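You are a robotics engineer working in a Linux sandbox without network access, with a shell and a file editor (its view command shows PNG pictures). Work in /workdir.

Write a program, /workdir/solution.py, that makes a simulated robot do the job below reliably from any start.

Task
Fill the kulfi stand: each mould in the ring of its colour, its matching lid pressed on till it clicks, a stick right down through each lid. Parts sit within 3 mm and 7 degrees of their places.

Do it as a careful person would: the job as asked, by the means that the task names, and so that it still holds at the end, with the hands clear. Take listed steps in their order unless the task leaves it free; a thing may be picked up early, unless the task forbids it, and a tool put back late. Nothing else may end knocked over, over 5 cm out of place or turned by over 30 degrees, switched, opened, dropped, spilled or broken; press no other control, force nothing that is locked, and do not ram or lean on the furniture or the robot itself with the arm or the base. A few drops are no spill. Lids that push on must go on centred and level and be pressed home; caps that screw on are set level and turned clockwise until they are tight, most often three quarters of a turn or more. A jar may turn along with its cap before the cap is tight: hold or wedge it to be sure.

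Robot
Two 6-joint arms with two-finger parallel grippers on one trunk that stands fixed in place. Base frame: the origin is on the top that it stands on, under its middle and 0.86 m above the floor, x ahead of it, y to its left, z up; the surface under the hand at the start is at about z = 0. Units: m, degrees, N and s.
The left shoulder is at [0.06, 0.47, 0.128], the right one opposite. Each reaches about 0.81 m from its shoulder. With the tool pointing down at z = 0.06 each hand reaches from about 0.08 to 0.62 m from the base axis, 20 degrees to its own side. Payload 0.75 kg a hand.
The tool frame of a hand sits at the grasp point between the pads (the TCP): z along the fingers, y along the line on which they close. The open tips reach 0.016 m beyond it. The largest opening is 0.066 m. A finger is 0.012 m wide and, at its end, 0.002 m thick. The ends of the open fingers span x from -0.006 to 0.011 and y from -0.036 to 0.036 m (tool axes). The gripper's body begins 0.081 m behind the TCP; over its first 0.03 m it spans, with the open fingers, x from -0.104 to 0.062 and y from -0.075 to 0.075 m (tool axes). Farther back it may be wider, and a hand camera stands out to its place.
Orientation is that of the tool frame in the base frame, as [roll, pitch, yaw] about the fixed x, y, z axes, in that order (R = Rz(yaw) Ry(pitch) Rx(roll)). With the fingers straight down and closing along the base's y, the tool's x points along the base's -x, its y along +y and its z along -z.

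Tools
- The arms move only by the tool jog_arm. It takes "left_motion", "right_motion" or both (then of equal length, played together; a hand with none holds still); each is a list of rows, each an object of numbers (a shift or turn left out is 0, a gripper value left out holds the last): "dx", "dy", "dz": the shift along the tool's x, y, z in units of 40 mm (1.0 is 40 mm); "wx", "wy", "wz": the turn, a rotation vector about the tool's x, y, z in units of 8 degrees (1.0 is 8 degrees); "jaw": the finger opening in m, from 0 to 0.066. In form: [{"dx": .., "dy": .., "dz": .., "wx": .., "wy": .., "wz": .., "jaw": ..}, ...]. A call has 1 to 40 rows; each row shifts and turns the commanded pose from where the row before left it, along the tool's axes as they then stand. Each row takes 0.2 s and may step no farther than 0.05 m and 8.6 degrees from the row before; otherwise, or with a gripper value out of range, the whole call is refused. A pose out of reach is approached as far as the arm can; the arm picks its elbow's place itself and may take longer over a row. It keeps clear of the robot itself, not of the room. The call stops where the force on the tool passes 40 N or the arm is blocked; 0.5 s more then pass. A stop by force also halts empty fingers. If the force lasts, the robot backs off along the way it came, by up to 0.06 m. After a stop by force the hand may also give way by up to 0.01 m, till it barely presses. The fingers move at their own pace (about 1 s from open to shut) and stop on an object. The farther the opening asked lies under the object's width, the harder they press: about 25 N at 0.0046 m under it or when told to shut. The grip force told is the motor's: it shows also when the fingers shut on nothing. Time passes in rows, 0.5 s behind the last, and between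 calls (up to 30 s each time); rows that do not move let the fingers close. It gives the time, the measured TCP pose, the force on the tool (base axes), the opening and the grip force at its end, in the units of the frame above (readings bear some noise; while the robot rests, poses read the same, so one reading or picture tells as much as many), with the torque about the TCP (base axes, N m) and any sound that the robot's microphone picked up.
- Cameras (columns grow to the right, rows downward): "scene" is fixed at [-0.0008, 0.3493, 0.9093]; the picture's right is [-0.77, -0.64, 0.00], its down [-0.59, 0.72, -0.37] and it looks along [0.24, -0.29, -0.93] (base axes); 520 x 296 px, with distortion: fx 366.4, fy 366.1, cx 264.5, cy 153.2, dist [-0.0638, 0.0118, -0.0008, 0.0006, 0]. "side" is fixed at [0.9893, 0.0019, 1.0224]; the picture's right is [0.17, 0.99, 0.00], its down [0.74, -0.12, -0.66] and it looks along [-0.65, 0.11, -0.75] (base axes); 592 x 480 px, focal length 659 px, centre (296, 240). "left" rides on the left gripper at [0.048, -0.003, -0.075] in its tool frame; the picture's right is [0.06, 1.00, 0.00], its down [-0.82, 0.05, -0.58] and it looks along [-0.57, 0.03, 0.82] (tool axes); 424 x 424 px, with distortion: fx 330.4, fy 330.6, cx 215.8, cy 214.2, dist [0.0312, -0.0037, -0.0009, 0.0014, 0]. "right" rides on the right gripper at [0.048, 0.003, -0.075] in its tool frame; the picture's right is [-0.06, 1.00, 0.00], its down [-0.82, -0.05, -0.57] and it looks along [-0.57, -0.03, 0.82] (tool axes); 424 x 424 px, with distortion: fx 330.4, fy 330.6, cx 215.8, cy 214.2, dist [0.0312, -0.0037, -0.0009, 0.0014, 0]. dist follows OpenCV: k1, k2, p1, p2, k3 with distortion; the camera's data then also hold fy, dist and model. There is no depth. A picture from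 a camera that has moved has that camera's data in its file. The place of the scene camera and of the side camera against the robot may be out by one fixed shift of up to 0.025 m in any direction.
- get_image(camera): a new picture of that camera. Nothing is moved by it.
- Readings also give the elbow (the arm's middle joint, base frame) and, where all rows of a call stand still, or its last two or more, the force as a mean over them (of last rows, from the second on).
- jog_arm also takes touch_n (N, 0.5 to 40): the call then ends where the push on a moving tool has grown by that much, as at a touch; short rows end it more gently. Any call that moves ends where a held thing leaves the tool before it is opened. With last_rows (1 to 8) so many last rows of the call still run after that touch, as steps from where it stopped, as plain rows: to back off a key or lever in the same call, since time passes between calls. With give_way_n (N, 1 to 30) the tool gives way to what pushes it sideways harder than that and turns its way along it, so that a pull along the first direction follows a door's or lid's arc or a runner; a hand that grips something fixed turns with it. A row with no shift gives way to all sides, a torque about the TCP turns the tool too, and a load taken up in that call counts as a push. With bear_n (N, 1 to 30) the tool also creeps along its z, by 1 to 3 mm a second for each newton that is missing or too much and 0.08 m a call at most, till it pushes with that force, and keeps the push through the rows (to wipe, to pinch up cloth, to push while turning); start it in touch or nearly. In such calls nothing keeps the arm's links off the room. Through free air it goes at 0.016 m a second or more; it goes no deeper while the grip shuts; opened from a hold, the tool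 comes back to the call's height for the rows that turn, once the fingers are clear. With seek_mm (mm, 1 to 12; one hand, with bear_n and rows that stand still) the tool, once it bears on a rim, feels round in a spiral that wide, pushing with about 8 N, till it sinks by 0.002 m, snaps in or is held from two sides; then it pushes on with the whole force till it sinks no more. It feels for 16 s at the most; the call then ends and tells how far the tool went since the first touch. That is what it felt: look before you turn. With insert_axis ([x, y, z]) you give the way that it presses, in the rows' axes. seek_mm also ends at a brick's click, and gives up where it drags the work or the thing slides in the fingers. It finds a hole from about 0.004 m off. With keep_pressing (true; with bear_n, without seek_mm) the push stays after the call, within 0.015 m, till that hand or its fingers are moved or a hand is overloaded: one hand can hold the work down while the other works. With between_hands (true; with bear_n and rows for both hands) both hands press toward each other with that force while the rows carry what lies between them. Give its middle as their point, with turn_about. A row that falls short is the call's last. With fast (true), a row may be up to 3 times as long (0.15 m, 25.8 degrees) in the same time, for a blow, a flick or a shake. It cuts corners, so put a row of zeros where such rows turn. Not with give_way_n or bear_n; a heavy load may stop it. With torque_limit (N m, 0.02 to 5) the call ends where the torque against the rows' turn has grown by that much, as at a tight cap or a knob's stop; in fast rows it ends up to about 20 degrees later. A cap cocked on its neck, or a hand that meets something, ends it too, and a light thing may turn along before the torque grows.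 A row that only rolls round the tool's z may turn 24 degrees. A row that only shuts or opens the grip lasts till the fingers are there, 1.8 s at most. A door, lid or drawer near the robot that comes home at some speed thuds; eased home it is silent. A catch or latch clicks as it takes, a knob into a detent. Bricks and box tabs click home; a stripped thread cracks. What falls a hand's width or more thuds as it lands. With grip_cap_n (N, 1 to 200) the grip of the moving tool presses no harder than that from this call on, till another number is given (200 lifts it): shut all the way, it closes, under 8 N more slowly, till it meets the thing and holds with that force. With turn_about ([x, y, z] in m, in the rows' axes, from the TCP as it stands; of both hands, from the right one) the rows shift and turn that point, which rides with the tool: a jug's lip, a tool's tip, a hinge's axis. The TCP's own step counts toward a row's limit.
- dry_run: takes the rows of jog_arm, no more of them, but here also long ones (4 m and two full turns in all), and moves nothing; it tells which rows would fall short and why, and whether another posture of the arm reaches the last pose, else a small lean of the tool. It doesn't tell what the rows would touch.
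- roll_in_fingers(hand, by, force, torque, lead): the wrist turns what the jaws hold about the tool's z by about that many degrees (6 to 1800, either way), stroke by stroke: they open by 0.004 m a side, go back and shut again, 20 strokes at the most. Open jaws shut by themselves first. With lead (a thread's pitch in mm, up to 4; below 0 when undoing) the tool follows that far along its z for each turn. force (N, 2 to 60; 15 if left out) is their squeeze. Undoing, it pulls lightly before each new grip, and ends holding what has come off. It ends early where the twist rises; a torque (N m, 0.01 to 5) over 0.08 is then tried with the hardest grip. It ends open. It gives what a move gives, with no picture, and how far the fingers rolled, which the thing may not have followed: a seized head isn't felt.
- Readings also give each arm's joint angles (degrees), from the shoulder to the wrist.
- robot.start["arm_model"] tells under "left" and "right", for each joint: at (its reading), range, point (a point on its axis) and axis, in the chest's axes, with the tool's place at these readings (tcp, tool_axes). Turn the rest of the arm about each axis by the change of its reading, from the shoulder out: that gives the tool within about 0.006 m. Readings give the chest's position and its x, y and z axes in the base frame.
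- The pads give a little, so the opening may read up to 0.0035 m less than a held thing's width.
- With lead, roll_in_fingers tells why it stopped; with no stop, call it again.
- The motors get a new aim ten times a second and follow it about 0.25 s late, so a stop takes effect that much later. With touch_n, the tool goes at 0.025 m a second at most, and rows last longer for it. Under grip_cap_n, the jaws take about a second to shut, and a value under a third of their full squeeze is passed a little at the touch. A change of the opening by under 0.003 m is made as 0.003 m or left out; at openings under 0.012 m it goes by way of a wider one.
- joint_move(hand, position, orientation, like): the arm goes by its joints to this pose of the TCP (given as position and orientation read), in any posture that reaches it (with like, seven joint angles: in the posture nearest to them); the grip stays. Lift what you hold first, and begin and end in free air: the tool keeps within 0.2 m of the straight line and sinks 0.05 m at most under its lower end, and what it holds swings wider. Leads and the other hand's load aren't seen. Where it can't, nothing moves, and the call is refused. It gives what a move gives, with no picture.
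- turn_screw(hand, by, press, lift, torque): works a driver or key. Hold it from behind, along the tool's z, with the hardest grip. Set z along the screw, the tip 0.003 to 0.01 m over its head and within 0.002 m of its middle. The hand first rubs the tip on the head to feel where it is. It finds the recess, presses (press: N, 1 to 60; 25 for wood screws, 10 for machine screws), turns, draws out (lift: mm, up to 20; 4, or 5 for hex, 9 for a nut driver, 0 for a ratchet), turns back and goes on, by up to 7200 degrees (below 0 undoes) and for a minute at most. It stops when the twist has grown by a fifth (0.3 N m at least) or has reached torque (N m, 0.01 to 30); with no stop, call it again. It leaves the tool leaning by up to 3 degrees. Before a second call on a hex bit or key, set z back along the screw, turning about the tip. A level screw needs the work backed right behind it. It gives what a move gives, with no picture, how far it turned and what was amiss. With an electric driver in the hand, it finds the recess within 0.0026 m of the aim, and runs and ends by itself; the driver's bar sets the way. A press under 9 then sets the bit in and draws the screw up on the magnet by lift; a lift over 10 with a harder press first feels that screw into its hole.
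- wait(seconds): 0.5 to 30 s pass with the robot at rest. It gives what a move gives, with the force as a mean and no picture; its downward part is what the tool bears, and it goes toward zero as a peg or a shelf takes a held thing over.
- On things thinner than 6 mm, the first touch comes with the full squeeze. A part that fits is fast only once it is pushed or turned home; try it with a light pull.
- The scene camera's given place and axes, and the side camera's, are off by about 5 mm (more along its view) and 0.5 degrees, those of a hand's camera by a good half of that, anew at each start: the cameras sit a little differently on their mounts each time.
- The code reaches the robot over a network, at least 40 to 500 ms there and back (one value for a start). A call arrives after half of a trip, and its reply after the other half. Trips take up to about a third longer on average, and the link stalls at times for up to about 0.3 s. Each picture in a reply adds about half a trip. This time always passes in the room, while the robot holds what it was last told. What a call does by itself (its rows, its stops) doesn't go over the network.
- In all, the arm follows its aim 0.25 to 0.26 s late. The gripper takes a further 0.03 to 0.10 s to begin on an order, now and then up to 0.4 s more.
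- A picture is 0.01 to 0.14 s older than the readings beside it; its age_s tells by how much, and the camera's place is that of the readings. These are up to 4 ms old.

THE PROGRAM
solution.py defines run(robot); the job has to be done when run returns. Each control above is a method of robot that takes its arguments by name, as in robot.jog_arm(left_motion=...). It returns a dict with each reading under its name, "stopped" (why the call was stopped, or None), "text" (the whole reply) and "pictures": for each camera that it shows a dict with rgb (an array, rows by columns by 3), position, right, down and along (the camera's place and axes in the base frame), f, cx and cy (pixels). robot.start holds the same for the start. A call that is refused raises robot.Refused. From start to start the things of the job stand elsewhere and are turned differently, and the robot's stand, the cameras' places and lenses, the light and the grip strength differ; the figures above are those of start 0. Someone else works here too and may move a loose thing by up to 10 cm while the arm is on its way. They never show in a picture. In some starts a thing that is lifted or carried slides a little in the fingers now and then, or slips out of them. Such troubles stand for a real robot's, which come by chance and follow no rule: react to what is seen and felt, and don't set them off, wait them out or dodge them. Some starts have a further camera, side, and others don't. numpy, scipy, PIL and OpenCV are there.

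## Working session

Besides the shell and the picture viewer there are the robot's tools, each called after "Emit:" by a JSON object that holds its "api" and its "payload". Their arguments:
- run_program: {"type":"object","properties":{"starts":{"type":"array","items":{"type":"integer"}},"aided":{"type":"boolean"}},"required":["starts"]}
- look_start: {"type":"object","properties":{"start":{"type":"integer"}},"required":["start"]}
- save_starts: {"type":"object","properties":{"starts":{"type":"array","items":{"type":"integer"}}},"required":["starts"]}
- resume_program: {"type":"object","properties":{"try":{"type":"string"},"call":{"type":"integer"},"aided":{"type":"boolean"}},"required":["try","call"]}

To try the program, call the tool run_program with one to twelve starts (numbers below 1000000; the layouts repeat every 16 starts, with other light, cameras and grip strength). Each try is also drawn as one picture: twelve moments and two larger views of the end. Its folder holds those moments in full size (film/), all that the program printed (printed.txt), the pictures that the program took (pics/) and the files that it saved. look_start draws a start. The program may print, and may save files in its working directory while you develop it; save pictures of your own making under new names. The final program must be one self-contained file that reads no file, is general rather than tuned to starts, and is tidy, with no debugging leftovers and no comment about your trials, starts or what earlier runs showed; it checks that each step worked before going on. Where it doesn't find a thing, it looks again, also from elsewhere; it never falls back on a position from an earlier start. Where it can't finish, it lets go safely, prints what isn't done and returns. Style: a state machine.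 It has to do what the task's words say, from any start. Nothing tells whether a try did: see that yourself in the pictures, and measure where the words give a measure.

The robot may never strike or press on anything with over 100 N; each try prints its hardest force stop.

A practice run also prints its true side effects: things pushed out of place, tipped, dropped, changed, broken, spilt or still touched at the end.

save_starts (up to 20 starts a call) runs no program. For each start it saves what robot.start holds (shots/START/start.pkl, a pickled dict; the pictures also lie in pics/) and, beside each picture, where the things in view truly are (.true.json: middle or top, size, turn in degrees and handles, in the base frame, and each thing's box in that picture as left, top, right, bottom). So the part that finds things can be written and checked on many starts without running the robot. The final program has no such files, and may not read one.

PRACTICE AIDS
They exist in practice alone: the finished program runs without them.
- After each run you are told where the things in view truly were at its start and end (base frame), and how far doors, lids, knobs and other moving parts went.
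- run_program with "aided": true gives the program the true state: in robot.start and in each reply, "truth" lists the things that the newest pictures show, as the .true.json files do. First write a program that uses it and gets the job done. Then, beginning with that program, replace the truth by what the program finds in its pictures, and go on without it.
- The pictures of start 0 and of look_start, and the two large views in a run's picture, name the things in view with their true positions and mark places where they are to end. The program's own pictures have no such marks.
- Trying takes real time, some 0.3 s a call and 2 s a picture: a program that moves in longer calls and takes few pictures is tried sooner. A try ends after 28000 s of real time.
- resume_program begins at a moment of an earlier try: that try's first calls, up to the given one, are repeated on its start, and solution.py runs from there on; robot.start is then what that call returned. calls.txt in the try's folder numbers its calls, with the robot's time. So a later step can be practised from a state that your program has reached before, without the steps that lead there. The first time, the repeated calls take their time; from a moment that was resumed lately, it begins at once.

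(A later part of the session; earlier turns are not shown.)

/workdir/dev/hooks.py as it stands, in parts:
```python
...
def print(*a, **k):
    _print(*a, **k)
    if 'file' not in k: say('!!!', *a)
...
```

```bash
cd /workdir && grep -n -E "stick|lowered|!!!" runs/034_start57203/log.txt | awk 'NR>=1' | sed -n '/GRIP\|TAKE\|stick/,$p' | tail -90 | cut -c1-230
```

```text
44: 27   69     lowered: miss [-0.1  0.2 -0. ] F [ 0.9 -0.6  1.8]
56: 35   83     lowered: miss [ 0.1 -0.4  0.8] F [ 0.2 -0.5  2.2]
59: 36   85     lowered: miss [-0.5 -0.4  0.2] F [-0.5 -0.7  1.8]
75: 47  103     lowered: miss [ 0.5  1.  -0.4] F [ 0.6 -0.3  2. ]
87: 55  116     lowered: miss [-0.1 -0.3 -0.1] F [ 0.3 -1.2  2.2]
90: 56  118     lowered: miss [-0.3  0.9 -0. ] F [-0.4 -0.4  1.4]
141:102  148     lowered: miss [0.  0.2 0.4] F [0.5 0.4 1.4]
153:111  170     lowered: miss [0.1 1.1 0.5] F [-0.4  0.7  2. ]
156:112  172     lowered: miss [ 1.   0.1 -0.1] F [-0.1 -0.3  1.8]
172:124  204     lowered: miss [ 0.6 -0.1 -0.2] F [-0.5  1.2  0.5]
184:133  225     lowered: miss [ 0.4 -0.  -0.6] F [-0.2 -1.2  2.1]
187:134  227     lowered: miss [ 0.2 -0.5 -0.1] F [-0.5 -0.5  2.3]
203:145  249     lowered: miss [ 0.4 -0.9  1.4] F [-0.9 -0.4  5.7]
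220:157  267     lowered: miss [ 0.6 -0.4  2.1] F [0.8 1.5 7.4]
248:176  300     lowered: miss [0.2 0.6 0.6] F [-3.3  3.7  2.1]
261:184  314     lowered: miss [ 0.6 -0.5  2.1] F [-1.9 -0.7  8.1]
290:204  344     lowered: miss [ 1.  -0.2  1.4] F [-0.9  1.7  8.5]
303:212  362     lowered: miss [0.2 0.3 1. ] F [ 0.9 -1.   7.7]
331:232  400     lowered: miss [ 1.2 -0.8  2.2] F [-2.3  0.8  1.3]
344:241  422     lowered: miss [0.1 0.7 0.9] F [ 0.6 -0.6  5.7]
365:256  446 APPROACH ('stick', 'red') 1
368:258  456     fit stick mid [395.5 -37.6  60.4] ax [ 1.2 -0.3 57.3] moved [0.1 0.9 0. ] seen 1.00 q 0.86 | err [ 1.7 -0.4 -1.6] tilt 1/1
369:258  456 TAKE ('stick', 'red') 1
374:262  462     lowered: miss [-0.1  0.5 -1.6] F [-3.5  3.6  0.8]
376:263  464 CARRY ('stick', 'red') 1
379:266  470     held stick mid [305.4 292.2 186.2] ax [ 0.2 -0.4 57.3] lean 50.2 slid [-0.3  0.3 -0.4] seen 0.54 q 1.00 n3 | err [ 1.  -1.1  2.2] tilt 0/0
381:266  470 ENTER ('stick', 'red') 1
383:268  472     held stick mid [306.8 292.2 171. ] ax [-0.1 -0.  57.3] lean 50.1 slid [-0.2  0.3 -0.6] seen 0.53 q 1.00 n3 | err [ 0.4 -1.   2. ] tilt 0/0
387:270  476     lowered: miss [-0.7 -0.   0.2] F [0.8 0.  2.4]
388:271  476     held stick mid [306.4 291.1 142.5] ax [-0.3 -0.  57.3] lean 50.3 slid [-0.3  0.3 -0.5] seen 0.40 q 1.00 n3 | err [ 1.  -0.1  2.5] tilt 0/1
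389:271  476 SET_DOWN ('stick', 'red') 1
391:272  480     lowered: miss [ 0.3 -0.5  2.8] F [-0.1  2.   8.8]
395:275  484 CHECK ('stick', 'red') 1
398:277  489     fit stick mid [306.4 291.5  81. ] ax [ 0.2 -0.2 57.3] moved [-0.1 -0.1 -0. ] seen 1.00 q 1.00 | err [0.1 0.3 1. ] tilt 0/0
399:277  489 APPROACH ('stick', 'yellow') 1
402:279  497     fit stick mid [334.7 -35.2  60.2] ax [ 1.1  1.  57.3] moved [-0.4  0.6 -0. ] seen 1.00 q 0.61 | err [ 0.9 -0.6 -1.8] tilt 2/1
403:279  497 TAKE ('stick', 'yellow') 1
408:283  503     lowered: miss [-1.1  1.5 -1.9] F [-1.6  3.3  0.6]
410:284  504 CARRY ('stick', 'yellow') 1
413:287  512     held stick mid [305.4 225.4 186.4] ax [-0.2 -0.2 57.3] lean -14.9 slid [ 1.   0.2 -0.8] seen 0.63 q 0.98 n3 | err [0.7 0.2 2.4] tilt 0/1
415:287  512 ENTER ('stick', 'yellow') 1
417:289  514     held stick mid [305.7 224.3 170.7] ax [ 0.6 -0.8 57.3] lean -16.0 slid [ 0.9  0.1 -0.6] seen 0.66 q 0.96 n3 | err [0.1 1.1 1.7] tilt 1/0
421:291  518     lowered: miss [ 0.  -0.5  0.2] F [0.7 0.  2.3]
422:292  518     held stick mid [306.3 222.7 142.6] ax [-0.3  0.4 57.3] lean -15.4 slid [ 1.   0.2 -1. ] seen 0.56 q 0.96 n3 | err [0.7 0.5 1.6] tilt 1/1
423:292  518 SET_DOWN ('stick', 'yellow') 1
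425:293  523     lowered: miss [ 0.8 -1.   3.1] F [-0.7  0.7  9.4]
429:296  526 CHECK ('stick', 'yellow') 1
432:298  528     fit stick mid [304.9 224.6  80.8] ax [ 0.5 -0.  57.3] moved [-0.1  0.  -0.3] seen 1.00 q 0.97 | err [ 0.2 -0.6  0.8] tilt 1/0
433:298  528 APPROACH ('stick', 'green') 1
436:300  535     fit stick mid [274.3 -33.5  60.7] ax [ 1.   1.1 57.3] moved [-0.4  0.  -0. ] seen 1.00 q 0.55 | err [ 0.5 -0.4 -1.3] tilt 1/1
437:300  535 TAKE ('stick', 'green') 1
442:304  541     lowered: miss [-0.7 -0.5 -1.3] F [-0.1 -0.5  1.9]
444:305  543 CARRY ('stick', 'green') 1
447:308  550     held stick mid [302.8 156.2 186.4] ax [-0.   0.7 57.3] lean -4.1 slid [1.7 0.4 0.2] seen 0.56 q 1.00 n3 | err [ 1.  -0.   0.4] tilt 1/1
449:308  550 ENTER ('stick', 'green') 1
451:310  551     held stick mid [303.2 155.5 171.4] ax [-0.  -0.1 57.3] lean -4.1 slid [1.7 0.4 0.2] seen 0.56 q 1.00 n3 | err [0.4 0.3 0.4] tilt 0/0
455:312  555     lowered: miss [ 0.1 -0.6  0.8] F [0.2 0.5 2. ]
456:313  555     held stick mid [303.1 155.  142.4] ax [ 0.2 -0.6 57.3] lean -4.6 slid [1.6 0.4 0.3] seen 0.50 q 0.98 n3 | err [0.3 0.7 0.4] tilt 1/0
457:313  555 SET_DOWN ('stick', 'green') 1
459:314  560     lowered: miss [0.5 0.4 1.5] F [0.5 0.5 5. ]
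463:317  564 CHECK ('stick', 'green') 1
466:319  567     fit stick mid [300.6 153.3  80. ] ax [-4.1 -4.7 57. ] moved [ 0.1  0.2 -0.8] seen 1.00 q 1.00 | err [ 0.8 -0.  -1. ] tilt 6/6
467:319  567 SURVEY ('stick', 'green') 1
481:345  620   loose stick mid [300.2 153.6  81.5] ax [-5.3 -3.8 56.9] | err [0.5 0.3 0.5] tilt 6/6
482:345  620   loose stick mid [214.9 -32.   60.7] ax [-0.1  0.2 57.3] | err [ 1.1 -0.6 -1.3] tilt 0/1
484:345  620 APPROACH ('stick', 'green') 2
487:347  635     fit stick mid [300.1 153.4  81.5] ax [-4.6 -3.7 57. ] moved [-0.1 -0.2 -0. ] seen 1.00 q 1.00 | err [0.4 0.1 0.5] tilt 6/6
488:347  635 TAKE ('stick', 'green') 2
493:351  640     lowered: miss [ 0.1 -0.3 -0.3] F [-0.8 -1.5  2.3]
495:352  643 SET_DOWN ('stick', 'green') 2
497:353  644     lowered: miss [ 0.7 -0.1  1.6] F [ 3.  -3.   1.5]
501:356  648 CHECK ('stick', 'green') 2
504:358  650     fit stick mid [304.  156.6  80.9] ax [ 0.8  0.2 57.3] moved [0.1 0.  0.6] seen 1.00 q 1.00 | err [0.2 0.4 0.9] tilt 1/0
505:358  650 APPROACH ('stick', 'blue') 1
508:360  655     fit stick mid [214.4 -31.8  60.7] ax [ 1.   1.1 57.3] moved [-0.5  0.2 -0. ] seen 1.00 q 0.58 | err [ 0.5 -0.4 -1.3] tilt 1/1
509:360  655 TAKE ('stick', 'blue') 1
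514:364  662     lowered: miss [ 1.4  0.2 -0.4] F [-0.4 -1.1  2.5]
516:365  664 CARRY ('stick', 'blue') 1
519:368  668     held stick mid [302.3  87.  184.4] ax [ 0.1  1.3 57.3] lean 1.1 slid [1.  0.5 0.6] seen 0.50 q 1.00 n3 | err [ 1.2 -1.3 -1.6] tilt 1/1
521:368  668 ENTER ('stick', 'blue') 1
523:370  670     held stick mid [301.9  86.2 170.4] ax [ 0.1 -0.2 57.3] lean 1.0 slid [0.9 0.4 0.9] seen 0.50 q 1.00 n3 | err [ 0.9 -1.1 -2.6] tilt 0/0
527:372  674     lowered: miss [-0.4  0.5 -0.6] F [-0.3 -1.1  1.9]
528:373  674     held stick mid [301.8  87.6 141.6] ax [ 0.  -0.2 57.3] lean 0.6 slid [0.7 0.4 1. ] seen 0.38 q 1.00 n3 | err [ 0.8  0.3 -2.4] tilt 0/0
529:373  674 SET_DOWN ('stick', 'blue') 1
531:374  680     lowered: miss [ 0.4  0.2 -1. ] F [-0.6  2.7  2.1]
535:377  683 CHECK ('stick', 'blue') 1
538:379  686     fit stick mid [302.1  87.6  80.6] ax [ 0.5 -0.5 57.3] moved [ 0.  -0.  -0.3] seen 1.00 q 1.00 | err [0.1 0.4 0.6] tilt 1/0
539:379  686 SURVEY ('stick', 'blue') 1
554:405  735 FINISH ('stick', 'blue') 1
556:406  745 !!! The stand is filled.
```

```bash
cd /workdir && cat runs/035_start57203/printed.txt; ls runs/035_start57203; ls runs/033_start57203; sed -n 300,380p runs/033_start57203/calls.txt | head -5; cat dev/exp.py | head -60
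```

```text
start [0.323, 0.2212, 0.1246] [173.9, 8.5, 132.4] F [-0.6, 0.1, 16.2] 0.0129  None
    [('yellow kulf', [0.321, 0.233, 0.055], 3), ('kulfi stick', [0.322, 0.231, 0.084], 1), ('yellow moul', [0.322, 0.231, 0.095], 3)]
0 [0.3232, 0.2206, 0.1241] [174.0, 9.1, 132.3] F [-6.0, 2.8, 26.3] 0.0129  None
    [('yellow kulf', [0.321, 0.233, 0.055], 3), ('kulfi stick', [0.322, 0.23, 0.083], 1), ('yellow moul', [0.322, 0.231, 0.095], 3)]
b0.jpg
b1.jpg
calls.txt
film
film.png
pics
printed.txt
solution.py
calls.txt
film
film.png
pics
printed.txt
solution.py
300 532.3 s get_image
301 536.9 s jog_arm
302 539.9 s jog_arm
303 541.3 s jog_arm
304 541.5 s get_image
import sys, pickle, time
for f in ('a_base','b_vision','c_hand','d_plan','e_job'): exec(compile(open(f'/workdir/src/{f}.py').read(),f,'exec'),globals())
np.set_printoptions(linewidth=220,suppress=True,precision=2)
class Rec:
    def __init__(s,robot): s.r=robot; s.start=robot.start; s.Refused=robot.Refused; s.log=[('start',{},robot.start)]; s.f=open('log.txt','w')
    def __getattr__(s,n):
        def call(**k):
            r=getattr(s.r,n)(**k); s.log.append((n,k,r))
            ex={a:b for a,b in r.items() if not a.startswith(('left_','right_','chest','clock','text','truth','pictures','left joints','right joints','taken')) and b is not None}
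            if ex: s.say('   #',len(s.log)-1,n,ex)
            return r
        return call
    def say(s,*a): print(*a,file=s.f); s.f.flush()
    def save(s): pickle.dump(s.log,open('log.pkl','wb'))
def setup(robot):
    rb=Rec(robot); H=Hand(rb,'left'); O=Hand(rb,'right')
    if O.pose.p[1]>-0.3:
        O.line(O.pose.shifted([0,0,0.06])); O.line(Pose(np.array([0.33,-0.35,0.28]),aim(0)))
    st=[t for t in robot.start['truth'] if t['name']=='kulfi stick'][0]['centre'][1]+0.2243
    S=Stand(np.array([0.325,st+0.01,RING_TOP]),90,dict(zip(COLOURS,[-1.5,-.5,.5,1.5]))); C=Calibration(H,S)
    for hd,ln,d in((0,0,0.27),(-90,-15,0.22),(-160,0,0.24),(-50,18,0.22),(80,-15,0.22),(30,10,0.2)):
        R=aim(hd,ln); cam=Pose(np.zeros(3),R)@H.mount; look=R@unit([-0.4,0,0.92]); p=S.centre-d*look-cam.p
        H.glide(joint_path(H.joints,H.joints_for(Pose(p,R)))); t=time.time(); ok=C.add(H.look())
        rb.say('cal',ok,p*1000,'err %.2f'%C.error,np.degrees(H.errors[:6]),H.errors[6:9]*1000,'z %.1f'%(H.errors[12]*1e3),S.centre*1000,'%.2f'%S.heading,'%.1fs'%(time.time()-t))
    return rb,H,S,C
def truth(rb,name):
    for n,k,r in rb.log[::-1]:
        for t in r.get('truth',[]):
            if t['name']==name: return t
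def st(rb,H,tag,T=None):
    r=H.reply; rb.say(f'{len(rb.log)-1:3d} {tag:14s}',H.pose.p*1000,'' if T is None else (H.pose.p-T.p)*1000,'F',H.force,'gap',r['left_finger_gap'],r['left_gripper_force'],'lead',(H.pose_at(H.aimed).p-H.pose.p)*1000)
def pr(f): return f'{f.part.name} foot {f.part.foot*1000} axis {f.part.axis*57.3} seen {f.seen:.2f} q {f.quality:.2f}'
def annotate(view,parts,name,scale=2):
    im=cv2.resize(view.rgb[...,::-1].astype(np.uint8),None,fx=scale,fy=scale,interpolation=cv2.INTER_CUBIC)
    for c in cv2.findContours(cv2.resize(view.hidden.astype(np.uint8),None,fx=scale,fy=scale),cv2.RETR_LIST,cv2.CHAIN_APPROX_NONE)[0]: cv2.drawContours(im,[c],0,(90,90,90),1)
    for p in parts:
        for q in view.project(view.outline(p)[0])[::2]: cv2.circle(im,tuple(np.round(((q+0.5)*scale-0.5)*8).astype(int).tolist()),8,(255,255,255),-1,cv2.LINE_AA,3)
    cv2.imwrite(name+'.png',im)
```

```bash
cd /workdir && cat > dev/t_lowered.py <<'E'
import sys,glob,re
import numpy as np
for f in sorted(glob.glob('runs/0[2-9]*/log.txt')):
    if len(sys.argv)>1 and not any(a in f for a in sys.argv[1:]): continue
    st=None; out={}; cal=''
    for l in open(f):
        m=re.search(r"\d+ +\d+ ([A-Z_]+) \('(\w+)'",l)
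        if m: st=(m[1],m[2])
        if '    cal ' in l: cal=l.split(']')[1].strip()+']'+l.split(']')[2].split('[')[0]
        m=re.search(r"lowered: miss \[(.*?)\] F \[(.*?)\]",l)
        if m and st:
            out.setdefault(st,[]).append((float(m[1].split()[2]),float(m[2].split()[2])))
    s=lambda k:' '.join(f'{a:.1f}/{b:.0f}' for a,b in out.get(k,[])[:5])
    print(f[5:-8].ljust(15),cal.ljust(26),'| take lid',s(('TAKE','lid')).ljust(30),'| set lid',s(('SET_DOWN','lid')).ljust(30),'| set stick',s(('SET_DOWN','stick')))
E
python3 dev/t_lowered.py; cat runs/033_start5{0007,3613,5009}/printed.txt
```

```text
020_start13     [ 1.3  1.4 -0.2] z -0.7    | take lid 0.4/5 0.4/1 0.5/9 1.2/2        | set lid 2.1/2 1.9/6 1.5/6 1.7/5        | set stick 0.8/4 2.0/6 3.8/14 0.7/4
020_start14     [-0.3 -1.3  0.7] z 0.7     | take lid 0.1/1 0.5/1 1.0/2 0.1/2        | set lid 2.3/8 2.4/4 2.0/7 2.1/6        | set stick -0.0/3 0.5/4 2.8/4 1.7/4
020_start15     [-2.2 -3.   0.2] z 1.4     | take lid -0.6/4 -0.8/1 0.8/2 -0.1/2     | set lid 2.0/9 1.9/9 2.1/7 1.9/4        | set stick 1.4/5 1.7/5 1.7/6 -0.6/4
020_start16     [ 1.1  1.6 -4.8] z 1.2     | take lid 0.3/1 -0.6/1 0.5/2 1.2/2       | set lid 1.8/6 1.6/7 1.7/6 1.5/7        | set stick 0.6/1 1.2/4 1.8/5 0.3/4
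020_start21     [-6.4  0.3  2.6] z 0.6     | take lid 0.3/2 -0.7/5 -0.4/2 -0.2/1     | set lid 2.1/9 1.6/9 1.5/7 1.6/4        | set stick 1.5/5 4.6/12 2.7/8 0.3/2
020_start25     [-3.9  3.2 -2.5] z -4.0    | take lid 0.4/1 -0.3/1 -0.2/3 -0.8/2     | set lid 1.5/8 2.0/7 2.5/2 3.2/3        | set stick 2.3/7 0.3/1 0.7/4 0.4/4
020_start26     [-3.2  2.7  2.1] z -0.4    | take lid -0.5/4 -0.3/0 1.1/2 -0.3/4     | set lid 1.9/11 1.7/10 1.6/7 1.7/4      | set stick 2.1/6 0.4/2 0.7/7 0.0/1
020_start6      [ 0.4  1.6 -1.4] z 0.7     | take lid 0.5/2 -1.0/2 1.1/2 0.5/1       | set lid 2.5/5 2.5/9 1.5/6 1.6/5        | set stick 0.1/4 2.2/9 1.6/8 0.1/2
021_start17     [-1.  -0.7  4.6] z 0.6     | take lid 0.2/2 0.4/2 0.1/6 -0.5/1 0.5/2 | set lid 2.2/8 2.5/7 2.2/1              | set stick 3.1/8 1.8/7 2.2/6 1.4/7
021_start20     [ 2.6 -1.8 -1.2] z -0.3    | take lid 0.8/1 -0.3/2 0.5/1 -0.5/0 0.1/2 | set lid 1.5/7 1.7/4 1.0/0 1.0/5        | set stick 0.7/5 1.2/8 1.2/4 0.7/5
021_start23     [ 4.2 -1.5  2.] z -1.3     | take lid 1.2/2 0.2/2 0.7/3 0.5/3        | set lid 2.7/7 1.7/5 2.2/1              | set stick 0.9/2 0.7/2 4.2/10 1.4/2
021_start28     [-0.   2.1 -0.9] z 2.0     | take lid 0.5/2 0.1/1 0.2/2 0.1/2 4.1/0  | set lid 2.1/7 2.0/9 1.9/5              | set stick 0.8/4 2.3/9 0.6/3
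021_start31     [ 1.7  4.5 -3.4] z 2.4     | take lid 0.2/3 0.2/2 0.3/2 0.4/2 -0.9/1 | set lid 1.9/10 2.0/8 1.6/5             | set stick 0.7/4 0.9/5 0.7/4
022_start103    [-1.  -0.8  1.6] z -1.0    | take lid -0.2/3 -0.1/1 0.2/2 0.4/2      | set lid 2.2/-0 2.1/8 1.6/3 1.4/4       | set stick 1.1/4 0.2/2 0.3/2 1.0/6
022_start114    [-2.4  0.3  3.6] z 0.6     | take lid 1.1/2 -0.9/2 -0.0/2 1.6/1      | set lid 2.5/6 2.4/8 2.0/2 1.8/3        | set stick 1.4/5 2.5/7 0.9/5 0.4/3
022_start131    [-0.9  0.1  1.4] z 3.3     | take lid 0.1/4 0.4/2 1.0/5 0.5/3        | set lid 2.0/10 2.5/7 1.3/5 1.7/9       | set stick 2.3/7 2.5/8 2.0/6 -0.2/4
022_start205    [1.9 2.9 0.1] z -0.7       | take lid 0.2/4 0.3/0 -0.1/5 0.2/1       | set lid 3.4/-2 2.2/3 1.7/7 2.0/0       | set stick 1.2/5 2.1/8 1.3/7 1.1/2
022_start23     [ 4.  -1.4  2.3] z -0.9    | take lid 0.9/3 -0.6/3 0.4/3 0.2/1       | set lid 2.3/0 2.5/2 1.7/4 1.4/2        | set stick 0.7/2 -0.0/4 3.7/12 3.1/8
022_start346    [-2.7  0.3  2.6] z -0.8    | take lid 0.2/2 -0.6/1 0.2/2 -0.2/2      | set lid 2.2/8 2.4/7 2.4/0 2.1/9        | set stick 1.2/7 1.5/7 1.1/7 0.7/2
022_start458    [-4.   1.5  6.7] z -0.4    | take lid -0.1/2 -1.0/2 0.2/2 0.6/2      | set lid 1.5/8 1.6/4 1.5/6 1.8/7        | set stick 1.4/5 0.1/2 0.7/4 -0.2/2
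022_start571    [-2.8  0.1 -0.1] z 3.2     | take lid 0.9/2 0.5/1 0.2/3 0.0/1        | set lid 1.8/10 1.9/5 2.1/5 2.0/5       | set stick 1.2/6 1.7/5 2.0/1 1.4/7 0.5/2
025_start1025   [-4.4 -0.4 -0.2] z 1.4     | take lid 1.0/10                         | set lid                                | set stick 
031_start2061   [ 0.4  1.1 -1.8] z -0.6    | take lid 0.7/2 0.9/1 0.7/2 0.6/1        | set lid 2.4/10 2.5/-0 1.8/9 1.4/7      | set stick 0.1/5 4.1/9 1.3/0 2.2/5 -0.3/3
031_start3011   [1.1 2.7 0.9] z 4.4        | take lid 1.2/2 0.4/2 0.8/9 0.6/2        | set lid 8.8/-0 2.5/8 2.2/8 1.4/10 1.4/5 | set stick 2.4/8 2.5/12 2.4/2 1.4/2 0.9/0
031_start3015   [-0.2  1.2  4.9] z -0.0    | take lid 0.4/2 -0.2/3 0.2/1 0.2/2       | set lid 2.3/7 2.6/0 1.7/10 1.8/9       | set stick 1.9/6 -0.6/3 3.1/3 -0.1/2 2.3/7
031_start3023   [-0.9  0.2  1.2] z 2.3     | take lid 0.6/2 -0.0/2 -0.2/6 0.1/1      | set lid 1.8/8 2.3/8 1.2/2 1.6/7        | set stick 1.0/5 1.9/8 1.1/6 0.3/10
031_start3048   [-0.8  1.2  4.2] z 2.7     | take lid 0.5/3 0.4/2 0.5/6 0.3/2        | set lid 1.7/8 1.8/9 1.3/5 1.5/3        | set stick 
032_start3015   [-0.   1.4  4.7] z -0.4    | take lid 1.0/2 -0.3/1 -0.4/2 -0.0/2     | set lid 2.1/8 2.1/9 1.2/9 2.5/-1       | set stick 1.9/4 1.4/2 3.2/10 0.2/4
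032_start3048   [-0.9  1.2  3.6] z 2.8     | take lid 0.6/2 0.4/2 0.1/5 0.5/6        | set lid 2.2/8 2.0/8 1.7/7 1.6/10       | set stick 1.5/8 2.8/13 0.9/3 -0.0/4
034_start57203  [-0.1 -3.5  3.6] z 5.6     | take lid 1.4/6 0.6/2 1.4/8 2.2/1        | set lid 2.1/7 2.1/8 1.0/8 0.9/6        | set stick 2.8/9 3.1/9 1.5/5 1.6/2 -1.0/2
grip: something is in the way of the stick
The stand is filled.
set_down: the yellow lid does not go down
The stand is filled.
set_down: the red lid does not go down
set_down: the red lid does not go down
set_down: the yellow lid does not go down
The stand is filled.
```

```bash
cd /workdir && grep -n -B12 -A3 "does not go down" runs/031_start3011/log.txt | cut -c1-260; grep -n -B10 -A3 "in the way" runs/03[12]_start*/log.txt runs/021_start28/log.txt | cut -c1-300 | head -70
```

```text
206-147  240 CARRY ('lid', 'red') 1
207-148  242      mv 5 [367.  412.4  78.7] hd -13 ln 0 lead [ 5.2 -1.8 10.3] F [ 1.3  0.3 -3.4] gap 14.8 q 
208-149  246      mv 15 [310.2 288.5 146.3] hd -30 ln -0 lead [0.2 0.2 0.1] F [ 0.6 -0.1  1.1] gap 14.8 q [36, -7, 114, -4, 70, 6]
209-150  246     held red lid mid [307.6 290.  128.3] ax [ 0.6 -0.2 57.3] lean -0.4 slid [0.3 0.1 0.3] seen 0.42 q 0.94 n3 | err [0.4 0.3 1.3] tilt 1/1
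210-150  246 ENTER ('lid', 'red') 1
211-151  248      mv 3 [310.7 289.7 131.5] hd -30 ln 0 lead [1.1 0.4 0.1] F [ 0.3 -1.1  1.9] gap 14.8 q 
212-152  248     held red lid mid [308.2 291.4 114.1] ax [ 0.1  0.1 57.3] lean -0.3 slid [0.4 0.2 0.3] seen 0.38 q 0.94 n3 | err [-0.1  0.8  1.1] tilt 0/0
213-153  249      mv 2 [311.2 289.4 124.5] hd -30 ln 0 lead [-0.1 -0.5  0.1] F [ 0.2 -1.3  1.8] gap 14.8 q 
214-153  249     settled: miss [ 0.5 -0.3  0.6]
215-153  249 SET_DOWN ('lid', 'red') 1
216-154  250    # jog_arm {'stopped': "stopped in row 4 (left hand): the force on the tool changed by as much as was asked; the commanded pose now lies on the row's line, as far along as the tool got", 'stopped in row 4 (left hand)': "the force on the tool cha
217-154  250     lowered: miss [0.7 0.3 8.8] F [-0.6 -0.4 -0.1]
218:154  250 !!! set_down: the red lid does not go down
219-154  250 RECOVER ('lid', 'red') 1
220-154  250 CARRY ('lid', 'red') 1
221-155  252      mv 2 [313.4 288.4 136.8] hd -30 ln 1 lead [ 0.9 -1.   6.8] F [ 0.4 -1.2 -3.7] gap 14.8 q 
runs/031_start3048/log.txt-161-134  216 APPROACH ('mould', 'yellow') 2
runs/031_start3048/log.txt-162-135  232      mv 29 [210.6  11.6 106. ] hd 64 ln 30 lead [-14.6 -11.   -4.2] F [-1.3 18.5 10.9] gap 65.0 q [79, 46, 47, -20, 110, 142]
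runs/031_start3048/log.txt-163-136  232     still True [87.1 95.1  0.1]
runs/031_start3048/log.txt-164-136  232     fit yellow mould mid [225.3  53.9  27.2] ax [-28.3 -49.5   6.2] moved [ 0.2  0.2 -0.4] seen 0.82 q 0.96 | err [0.4 0.3 1.2] tilt 84/85
runs/031_start3048/log.txt-165-136  232 TAKE ('mould', 'yellow') 2
runs/031_start3048/log.txt-166-137  234      mv 5 [219.6  20.7  73.7] hd 62 ln 28 lead [-13.2  -1.9   2.9] F [ 5.1 -2.7  4.6] gap 66.0 q 
runs/031_start3048/log.txt-167-138  234     still True [88.2 95.5  1.2]
runs/031_start3048/log.txt-168-139  236      mv 5 [218.5  24.4  50.7] hd 61 ln 29 lead [-10.6  -0.3   3.6] F [ 5.6 -6.9 10.3] gap 66.0 q 
runs/031_start3048/log.txt-169-140  238    # jog_arm {'stopped': "stopped in row 5 (left hand): the force on the tool changed by as much as was asked; the commanded pose now lies on the row's line, as far along as the tool got", 'stopped in row 5 (left hand)': "the force on the tool changed by as mu
runs/031_start3048/log.txt-170-140  238     lowered: miss [ 5.5 -9.6 14.1] F [ 1.1  2.1 -2.2]
runs/031_start3048/log.txt:171:140  238 !!! grip: something is in the way of the yellow mould
runs/031_start3048/log.txt-172-140  238 RECOVER ('mould', 'yellow') 2
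runs/031_start3048/log.txt-173-141  239      mv 1 [219.8  23.3  50.6] hd 60 ln 28 lead [ 0.2 -2.5  9.8] F [ 0.9 -0.6 -3.1] gap 66.0 q 
runs/031_start3048/log.txt-174-142  240      mv 1 [219.9  23.3  50.9] hd 60 ln 28 lead [ 0.1 -2.5  9.5] F [ 0.4 -0.2 -3.6] gap 66.0 q 
--
runs/021_start28/log.txt-391-305  574      mv 26 [367.3 152.1 149.3] hd -62 ln -28 lead [ 2.4 -1.7  4.7] F [-4.2  4.5 -0.9] gap 65.8 q [49, 38, 52, -8, 117, -13]
runs/021_start28/log.txt-392-306  574     still True [100.   97.9  22.1]
runs/021_start28/log.txt-393-306  574     fit green lid mid [343.9 196.2  80.3] ax [ 25.7 -47.   20.2] moved [0.2 0.1 0.1] seen 0.81 q 0.98 | err [ 5.  -8.9  4.3] tilt 69/111
runs/021_start28/log.txt-394-306  574 TAKE ('lid', 'green') 6
runs/021_start28/log.txt-395-307  576      mv 4 [359.  168.1 112.3] hd -61 ln -29 lead [ 1.   0.7 14.1] F [ 5.  -6.5 -0.1] gap 65.8 q 
runs/021_start28/log.txt-396-308  576     still True [100.   97.8  20.9]
runs/021_start28/log.txt-397-309  577      mv 2 [356.5 172.1 104.7] hd -62 ln -29 lead [ 1.7 -0.1 14.5] F [ 6.5 -6.   0.7] gap 35.7 q 
runs/021_start28/log.txt-398-310  579      mv 6 [350.6 177.1  93.9] hd -62 ln -28 lead [3.3 3.  7.4] F [ 4.  -6.6  3.6] gap 35.9 q 
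runs/021_start28/log.txt-399-311  580    # jog_arm {'stopped': "stopped in row 3 (left hand): the force on the tool changed by as much as was asked; the commanded pose now lies on the row's line, as far along as the tool got", 'stopped in row 3 (left hand)': "the force on the tool changed by as much
runs/021_start28/log.txt-400-311  580     lowered: miss [-3.2 -3.8  4.1] F [-1.3  0.4  0.5]
runs/021_start28/log.txt:401:311  580 !!! grip: something is in the way of the green lid
runs/021_start28/log.txt-402-311  580 RECOVER ('lid', 'green') 6
runs/021_start28/log.txt-403-312  581      mv 1 [349.5 176.8  92.2] hd -62 ln -28 lead [ 1.3 -1.5  8.7] F [ 1.1 -1.1 -1.9] gap 35.7 q 
runs/021_start28/log.txt-404-313  582      mv 1 [350.3 176.1  93. ] hd -62 ln -28 lead [ 0.5 -0.8  7.9] F [ 2.4 -3.  -1.7] gap 60.7 q 
```

```bash
cd /workdir && grep -h "stopped" runs/0[2-3]*/log.txt | sed -E "s/^ *[0-9]+ +[0-9]+ +//; s/-?[0-9]+(\.[0-9]+)?/N/g" | sort | uniq -c | sort -rn | head -20 | cut -c1-260
```

```text
     30 # jog_arm {'stopped': "stopped in row N (left hand): the force on the tool changed by as much as was asked; the commanded pose now lies on the row's line, as far along as the tool got", 'stopped in row N (left hand)': "the force on the tool changed by 
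      2 # jog_arm {'stopped': 'stopped in row N (left hand): the held thing left the tool; the commanded pose is now the measured one', 'stopped in row N (left hand)': 'the held thing left the tool; the commanded pose is now the measured one'}
      1 # jog_arm {'stopped': "stopped in row N (left hand): the force on the tool changed by as much as was asked; the commanded pose now lies on the row's line, as far along as the tool got", 'heard': 'snap', 'stopped in row N (left hand)': "the force on the
      1 !!! recover: stopped in row N (left hand): the held thing left the tool; the commanded pose is now the measured one
      1 !!! carry: stopped in row N (left hand): the held thing left the tool; the commanded pose is now the measured one
```

```bash
cd /workdir && cat src/b_vision.py
```

```text
# --------------------------------------------------------------------------------------- vision

UNKNOWN = 2
GREY = 78.0     # the level, out of 255, to which pictures of the board are scaled
BLUR = 0.4      # by how many pixels blur and shading may shift all the edges of a part
NEAR_REACHES, WIDE_REACHES = (8, 5, 3, 2), (12, 8, 5, 3, 2)     # how many pixels away edges are sought, round by round


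def disc(radius):
    return cv2.getStructuringElement(cv2.MORPH_ELLIPSE, (2 * radius + 1,) * 2)


def grown(mask, radius):
    return cv2.dilate(mask.astype(np.uint8), disc(radius)) > 0


def draw_hulls(size, hulls):
    image = np.zeros(size, np.uint8)
    for pixels in hulls:
        cv2.fillConvexPoly(image, cv2.convexHull(np.int32(pixels * 8 + 0.5)), 1, shift=3)
    return image > 0


def camera_pose(picture):
    u, _, v = np.linalg.svd(np.column_stack([picture["right"], picture["down"], picture["along"]]))
    return Pose(np.array(picture["position"], float), u @ v)


def grey_gains(pixels):
    """The factors for red, green and blue that turn the usual colour of these pixels into the standard grey."""
    return GREY / np.maximum(np.median(np.reshape(pixels, (-1, 3)), axis=0), 1.0)


class View:
    """A picture freed of its colour cast, with the place of its camera and the pixels that the fingers hide."""

    def __init__(self, picture, camera, gains):
        self.camera = camera
        raw = np.asarray(picture["rgb"], np.float32)
        self.rgb = raw * np.float32(gains)
        self.rgb = np.where(raw < 250, self.rgb, self.rgb.max(2, keepdims=True))    # a clipped channel was no weaker
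        self.size = self.rgb.shape[:2]
        self.focal = np.array([picture["f"], picture.get("fy", picture["f"])])
        self.centre = np.array([picture["cx"], picture["cy"]])
        self.distortion = np.array(picture.get("dist", np.zeros(5)), float)
        self.hsv = cv2.cvtColor(cv2.GaussianBlur(self.rgb, (0, 0), 0.7) / 255, cv2.COLOR_RGB2HSV)
        self.hidden = np.zeros(self.size, bool)
        self.joints = None

    def chroma(self, colour):
        """A channel that is high on this colour, and near zero on grey and on the other colours."""
        r, g, b = np.moveaxis(self.rgb, 2, 0)
        measures = {"red": [r - g, r - b], "green": [g - r, g - b], "blue": [b - r, b - (r + g) / 2],
                    "yellow": [r - b, g - b], "wood": [r - b, 1.7 * (g - b), 2 * b - r / 2]}
        return np.maximum(np.min(measures[colour], axis=0), 0)

    def mask(self, colour):
        hue, tolerance, saturation = HUES[colour]
        return ((np.abs(wrap(self.hsv[..., 0] - hue)) < tolerance) & (self.hsv[..., 1] > saturation)
                & (self.hsv[..., 1] * self.hsv[..., 2] > (0.13 if colour == "wood" else 0.05)) & ~self.hidden)

    def project(self, points):
        local = (np.asarray(points) - self.camera.p) @ self.camera.R
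        depth = np.maximum(local[..., 2], 1e-3)
        x, y = local[..., 0] / depth, local[..., 1] / depth
        k1, k2, p1, p2, k3 = self.distortion
        r2 = np.minimum(x * x + y * y, 2.0)
        k = 1 + r2 * (k1 + r2 * (k2 + r2 * k3))
        skew = np.where(r2 < 2.0, 1.0, 0.0)
        bent = [x * k + skew * (2 * p1 * x * y + p2 * (r2 + 2 * x * x)),
                y * k + skew * (p1 * (r2 + 2 * y * y) + 2 * p2 * x * y)]
        return np.clip(np.stack(bent, -1) * self.focal + self.centre, -1e4, 1e4)

    def on_level(self, pixel, z):
        """Where the ray through a pixel meets the height z; None where it looks away."""
        matrix = np.array([[self.focal[0], 0, self.centre[0]], [0, self.focal[1], self.centre[1]], [0, 0, 1]])
        x, y = cv2.undistortPoints(np.array([[pixel]], float), matrix, self.distortion)[0, 0]
        ray = self.camera.R @ [x, y, 1]
        return self.camera.p + ray * (z - self.camera.p[2]) / ray[2] if ray[2] < -0.1 else None

    def sample(self, image, pixels, outside=0.0):
        return map_coordinates(np.asarray(image, np.float32), [pixels[..., 1], pixels[..., 0]], order=1, cval=outside)

    def shows(self, pixels):
        return self.sample(self.hidden, pixels, 1.0) < 0.01

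    def silhouette(self, pieces):
        ahead = [points for points in pieces if ((points - self.camera.p) @ self.camera.R[:, 2]).min() > 0.005]
        return draw_hulls(self.size, [self.project(points) for points in ahead])

    def cover(self, parts, grow):
        """The pixels that these parts take up, and some more around them. A ring is seen through."""
        covered = np.zeros(self.size, bool)
        for part in parts:
            own = self.silhouette(part.pieces(24))
            if part.kind == "ring":
                top, bottom = (self.silhouette([part.foot + circle(RING_INNER, z, 24)]) for z in (0, -RING_DEPTH))
                own &= ~(top & bottom)
            covered |= own
        return grown(covered, grow)

    def labels(self, colour, known=()):
        """For each pixel: is it of this colour, is it background, or can nothing be told (UNKNOWN)?"""
        labels = self.mask(colour).astype(np.uint8)
        others = np.any([self.mask(other) for other in COLOURS if other != colour], axis=0) & (labels == 0)
        dark = (self.hsv[..., 2] < 0.13) & (labels == 0)
        labels[others | dark | self.hidden | self.cover(known, 2)] = UNKNOWN
        return labels

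    def overlap(self, part, labels):
        """The share of a part that can be judged here, how much of that has its colour, and how much around it."""
        hulls = [self.project(points) for points in part.pieces(16)]
        low, high = np.floor(np.vstack(hulls).min(0)) - 6, np.ceil(np.vstack(hulls).max(0)) + 6
        if np.any(high < 0) or np.any(low > self.size[::-1]) or np.any(high - low > 700):
            return 0.0, 0.0, 0.0
        patch = cv2.warpAffine(labels, np.column_stack([np.eye(2), -low]), np.int32(high - low).tolist(),
                               flags=cv2.INTER_NEAREST, borderValue=UNKNOWN)
        inside = draw_hulls(patch.shape, [hull - low for hull in hulls])
        within, around = patch[inside], patch[grown(inside, 4) & ~grown(inside, 1)]
        within, around = within[within != UNKNOWN], around[around != UNKNOWN]
        return len(within) / max(inside.sum(), 1), within.sum() / (len(within) + 1), around.sum() / (len(around) + 1)

    def outline(self, part):
        """Points along a part's outline in this picture, and their outward normals."""
        hulls, runs = [], []
        for points in part.pieces():
            pixels = self.project(points)
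            order = cv2.convexHull(np.float32(pixels), returnPoints=False)[:, 0]
            order = np.append(order, order[0])
            steps = np.diff(pixels[order], axis=0)
            run = np.append(0, np.cumsum(np.linalg.norm(steps, axis=1) + 1e-9))
            marks = np.linspace(0, run[-1], int(np.clip(run[-1] / 2, 4, 200)), endpoint=False)
            i = np.searchsorted(run, marks, "right") - 1
            share = ((marks - run[i]) / (run[i + 1] - run[i]))[:, None]
            normals = steps[i][:, ::-1] * [1, -1] / (run[i + 1] - run[i])[:, None]
            runs.append((points[order[i]] * (1 - share) + points[order[i + 1]] * share, normals))
            hulls.append(np.float32(pixels[order]))
        for k, (points, normals) in enumerate(runs):
            for hull in hulls[:k] + hulls[k + 1:]:
                free = [cv2.pointPolygonTest(hull, pixel, True) < -2 for pixel in self.project(points).tolist()]
                points, normals = points[free], normals[free]
            runs[k] = (points, normals)
        return np.vstack([run[0] for run in runs]), np.vstack([run[1] for run in runs])

    def bore(self, lid):
        """Points round the hole in a lid, and their inward normals; none where the hole cannot be made out."""
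        rim = Pose(lid.foot, frame_about(lid.axis)).apply(circle(BORE_RADIUS, BORE_TOP, 24))
        pixels = self.project(rim)
        inward = pixels.mean(0) - pixels
        radii = np.linalg.norm(inward, axis=1)
        plain = radii.min() > 3 and angle_between(lid.axis, self.camera.p - lid.foot) < 48
        return (rim, inward / radii[:, None]) if plain else (rim[:0], inward[:0])

    def worth(self, part, points, normals):
        """How much each of a part's edge points counts. Only a stick's very end tells how far it reaches."""
        onward = self.project(part.foot) - self.project(part.middle)
        on_point = (points - part.foot) @ part.axis < POINT_LENGTH + 0.001
        facing_onward = normals @ onward > 0.8 * np.linalg.norm(onward)
        return np.where(on_point & facing_onward & (part.kind == "stick"), 12.0, 1.0)

    def edges(self, colour, pixels, normals, reach, shaded=True):
        """Where a colour ends along each normal, to a fraction of a pixel; if `shaded`, its shadows count with it."""
        along = np.arange(-reach - 5, reach + 5.1, 0.5)
        line = pixels[:, None] + normals[:, None] * along[:, None]
        across = (normals[:, ::-1] * [1, -1])[:, None]

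        def drops(channel):
            profile = sum(self.sample(channel, line + k * across, np.nan) for k in (-1, 0, 1)) / 3
            return np.nan_to_num(profile[:, :-4] - profile[:, 4:], nan=-1e3)

        chroma, along = self.chroma(colour), along[2:-2]
        drop = drops(chroma)
        purity = drops(chroma / (self.rgb.max(2) + 25)) if shaded else drop
        rough = np.argmax(np.where(np.abs(along) <= reach, purity, -1e4), axis=1)
        best = np.argmax(np.where(np.abs(along - along[rough, None] + 0.5) <= 1, drop, -1e4), axis=1)
        window = np.clip(best[:, None] + np.arange(-3, 4), 0, len(along) - 1)
        near = np.take_along_axis(drop, window, 1)
        weight = np.clip(near - near[:, 3:4] / 2, 1e-9, None)
        found = pixels + normals * ((weight * along[window]).sum(1) / weight.sum(1))[:, None]
        clear = (near[:, 3] > 7) & (near[:, 3] >= near[:, 2:5].max(1)) & (near.min(1) > -500)
        return found, clear & self.shows(found)


@dataclass
class Fit:
    """A part as measured: the share of its outline that was in view, and of that the share found."""
    part: Part
    seen: float
    quality: float


def fit_part(views, guess, shift, tilt, reaches=NEAR_REACHES, clutter=(), about=None):
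    """Move a guessed part till its edges lie on the colour edges of the views.

    `shift` and `tilt` (degrees) tell how far the guess may be out, along and about the axes of the pose `about`.
    `clutter` lists parts that hide this one or merge with it; their pixels are left out.
    """
    about = about or Pose(guess.middle, np.eye(3))
    spread = np.append(np.broadcast_to(shift, 3), np.radians(np.broadcast_to(tilt, 3)))
    sticks = [part for part in clutter if part.kind == "stick"]
    covers = [{"outline": view.cover(clutter, 3), "bore": view.cover(sticks, 3)} for view in views]

    def motion(x):
        return about @ Pose(x[:3] * spread[:3], from_rotvec(x[3:6] * spread[3:])) @ about.inverse()

    def misses(x, matches):
        moved = motion(x)
        return BLUR * x[6] + np.concatenate([((view.project(moved.apply(points)) - found) * normals).sum(1)
                                             for view, points, found, normals in matches])

    x = np.zeros(7)
    for reach in reaches:
        matches, counts, total, visible = [], [], 0, 0
        part, back = guess.carried(motion(x)), motion(x).inverse()
        for view, cover in zip(views, covers):
            for edge in ("outline", "bore") if part.kind == "lid" else ("outline",):
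                points, normals = view.outline(part) if edge == "outline" else view.bore(part)
                pixels, worth = view.project(points), view.worth(part, points, normals)
                shown = view.shows(pixels) & (view.sample(cover[edge], pixels) < 0.01)
                shaded = edge == "outline" and part.kind != "stick"
                found, clear = view.edges(part.colour, pixels, normals, reach, shaded)
                keep = shown & clear
                matches.append((view, back.apply(points[keep]), found[keep], normals[keep]))
                counts = np.append(counts, worth[keep])
                total, visible = total + worth.sum(), visible + worth[shown].sum()
        if len(counts) < 10:
            return Fit(guess, visible / max(total, 1), 0.0)
        for _ in range(4):
            error = misses(x, matches)
            slope = np.column_stack([(misses(x + 1e-3 * e, matches) - error) / 1e-3 for e in np.eye(7)])
            weight = 0.3 * counts / (1 + (error / (0.3 * reach)) ** 2)
            x = x - np.linalg.solve(slope.T @ (slope * weight[:, None]) + np.eye(7), slope.T @ (weight * error) + x)
    return Fit(guess.carried(motion(x)), visible / total, float(counts @ (np.abs(misses(x, matches)) < 1.2) / visible))


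def level_grid(centre, half, step):
    span = np.arange(-half, half + step / 2, step)
    x, y = np.meshgrid(span, span, indexing="ij")
    return centre + np.stack([x, y, np.zeros_like(x)], -1)


def find_ring(view, colour, centre, half):
    """The middle of the best empty ring of this colour around a place, or None."""
    step = 0.002
    grid = level_grid(np.array([centre[0], centre[1], RING_TOP]), half + 0.04, step)
    top_down = view.sample(view.mask(colour), view.project(grid))
    radius = np.linalg.norm(level_grid(np.zeros(3), 0.038, step), axis=-1)
    band = (radius > RING_INNER + 0.001) & (radius < RING_OUTER - 0.001)
    hole, around = radius < RING_INNER - 0.005, (radius > RING_OUTER + 0.003) & (radius < 0.038)
    kernel = band / band.sum() - hole / hole.sum() - around / around.sum()
    score = cv2.filter2D(top_down, -1, np.float32(kernel), borderType=cv2.BORDER_CONSTANT)
    best = np.unravel_index(np.argmax(score), score.shape)
    return grid[best] if score[best] > 0.45 else None


@dataclass
class Stand:
    """The stand's middle at ring height, the heading of its row, and each colour's place in the row."""
    centre: np.ndarray
    heading: float
    slots: dict

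    @property
    def pose(self):
        return Pose(self.centre, rot_z(np.radians(self.heading)))

    def local(self, colour):
        return np.array([self.slots[colour] * RING_PITCH, 0.0, 0.0])

    def ring(self, colour):
        return Part("ring", colour, self.pose.apply(self.local(colour)), UP)


def find_stand(view):
    """The stand, if the view shows its four rings in a row."""
    rings = [find_ring(view, colour, (0.35, 0.0), 0.65) for colour in COLOURS]
    if any(ring is None for ring in rings):
        return None
    centre = np.mean(rings, axis=0)
    row = unit(max((a - b for a in rings for b in rings), key=np.linalg.norm))
    places = np.argsort(np.argsort((rings - centre) @ row)) - 1.5
    stand = Stand(centre, heading_of(row), dict(zip(COLOURS, places)))
    even = all(flat_distance(stand.ring(colour).foot, ring) < 0.015 for colour, ring in zip(COLOURS, rings))
    return stand if even else None


def ring_marks(view, stand, colour, reach):
    """Edge points of an empty ring: where they lie on the stand, where in the picture, and their normals."""
    marks = []
    for radius, outward in ((RING_OUTER, 1), (RING_INNER, -1)):
        radial = circle(1.0, 0.0, 40)
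        points = stand.local(colour) + radius * radial
        if outward < 0:
            far_wall = ((stand.pose.inverse().apply(view.camera.p) - points) * radial).sum(1) < 0
            points[far_wall, 2] -= RING_DEPTH
        pixels = view.project(stand.pose.apply(points))
        tangents = view.project(stand.pose.apply(points + 1e-4 * np.cross(UP, radial))) - pixels
        normals = -outward * tangents[:, ::-1] * [1, -1] / (np.linalg.norm(tangents, axis=1)[:, None] + 1e-12)
        found, clear = view.edges(colour, pixels, normals, reach)
        marks.append(np.hstack([points, found, normals])[clear])
    return np.vstack(marks)


def attitudes(kind, colour):
    """The ways in which a loose part can come to rest, each standing on the origin."""
    slope, count = {"mould": (0.09, 12), "stick": (0.055, 24), "lid": (0.0, 0)}[kind]
    axes = [UP] + [unit(toward(360 * k / count) + slope * UP) for k in range(count)] + [-UP] * (kind == "mould")
    parts = [Part(kind, colour, np.zeros(3), axis) for axis in axes]
    return [part.shifted(-part.bottom * UP) for part in parts]


class Search:
    """Finds the loose parts of one colour that agree with all of several views."""

    def __init__(self, views, colour, known, area):
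        self.views, self.colour, self.known, self.area = views, colour, list(known), area
        self.labels = [view.labels(colour, known) for view in views]

    def score(self, part):
        seen, filled, spilt = np.transpose([view.overlap(part, own) for view, own in zip(self.views, self.labels)])
        return float(seen @ (filled - 0.7 * spilt) / (seen.sum() + 0.4))

    def blobs(self, view, labels):
        """The middles of the patches that are about as large as a part, or as a stick's knob."""
        scale = view.focal[0] / (view.camera.p[2] * 1.15)
        least, most, necks = (0.008, 0.035, (0.004, 0.0055)) if self.colour == "wood" else (0.022, 0.085, (0.001,))
        middles = []
        for neck in necks:
            mask = cv2.morphologyEx(np.uint8(labels == 1), cv2.MORPH_OPEN, disc(max(1, round(neck * scale))))
            for contour in cv2.findContours(mask, cv2.RETR_EXTERNAL, cv2.CHAIN_APPROX_SIMPLE)[0]:
                moments = cv2.moments(cv2.convexHull(contour))
                if least < np.sqrt(moments["m00"]) / scale < most:
                    middle = np.array([moments["m10"], moments["m01"]]) / moments["m00"]
                    middles += [] if any(np.linalg.norm(middle - other) < 4 for other in middles) else [middle]
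        return middles

    def guesses(self, kind):
        """For each patch in each view, the resting places of such a part that would explain it best."""
        resting = attitudes(kind, self.colour)
        for view, labels in zip(self.views, self.labels):
            for pixel in self.blobs(view, labels):
                rated = []
                for part in resting:
                    mark = part.at({"mould": 0.042, "lid": 0.008, "stick": 0.094}[kind])
                    for level in (BOARD_TOP - 0.002, RING_TOP):
                        place = view.on_level(pixel, level + mark[2])
                        if place is not None and self.area.holds(place, level):
                            guess = part.shifted(place - mark)
                            guess.sunk = HOLDER_DEPTH * (kind == "stick" and part.tilt < 1)
                            seen, filled, spilt = view.overlap(guess, labels)
                            rated.append((np.sqrt(seen) * (filled - spilt) + (abs(part.axis[2]) > 0.9), guess))
                yield from (guess for _, guess in sorted(rated, key=lambda pair: -pair[0])[:4])

    def find(self, kinds):
        """The best match among these kinds of part, which is then set aside; None if nothing matches."""
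        best, best_merit = None, 0.0
        for kind in kinds:
            tried = []
            for guess in sorted(self.guesses(kind), key=self.score, reverse=True):
                if any(np.linalg.norm(guess.middle - other.middle) < 0.008
                       and angle_between(guess.axis, other.axis) < 10 for other in tried):
                    continue
                tried.append(guess)
                upright = kind == "stick" and guess.tilt < 1
                fit = fit_part(self.views, guess, (0.008, 0.008, 0.001 if upright else 0.004), 0.7 if upright else 12,
                               WIDE_REACHES, self.known)
                score = self.score(fit.part)
                if min(score, fit.quality) > 0.45 and score + fit.quality > best_merit:
                    best, best_merit = fit.part, score + fit.quality
                if score + fit.quality > (1.25 if kind == "stick" else 1.6) or len(tried) == 6:
                    break
        if best is not None:
            self.known.append(best)
            for view, labels in zip(self.views, self.labels):
                labels[view.cover([best], 3)] = UNKNOWN
        return best
```

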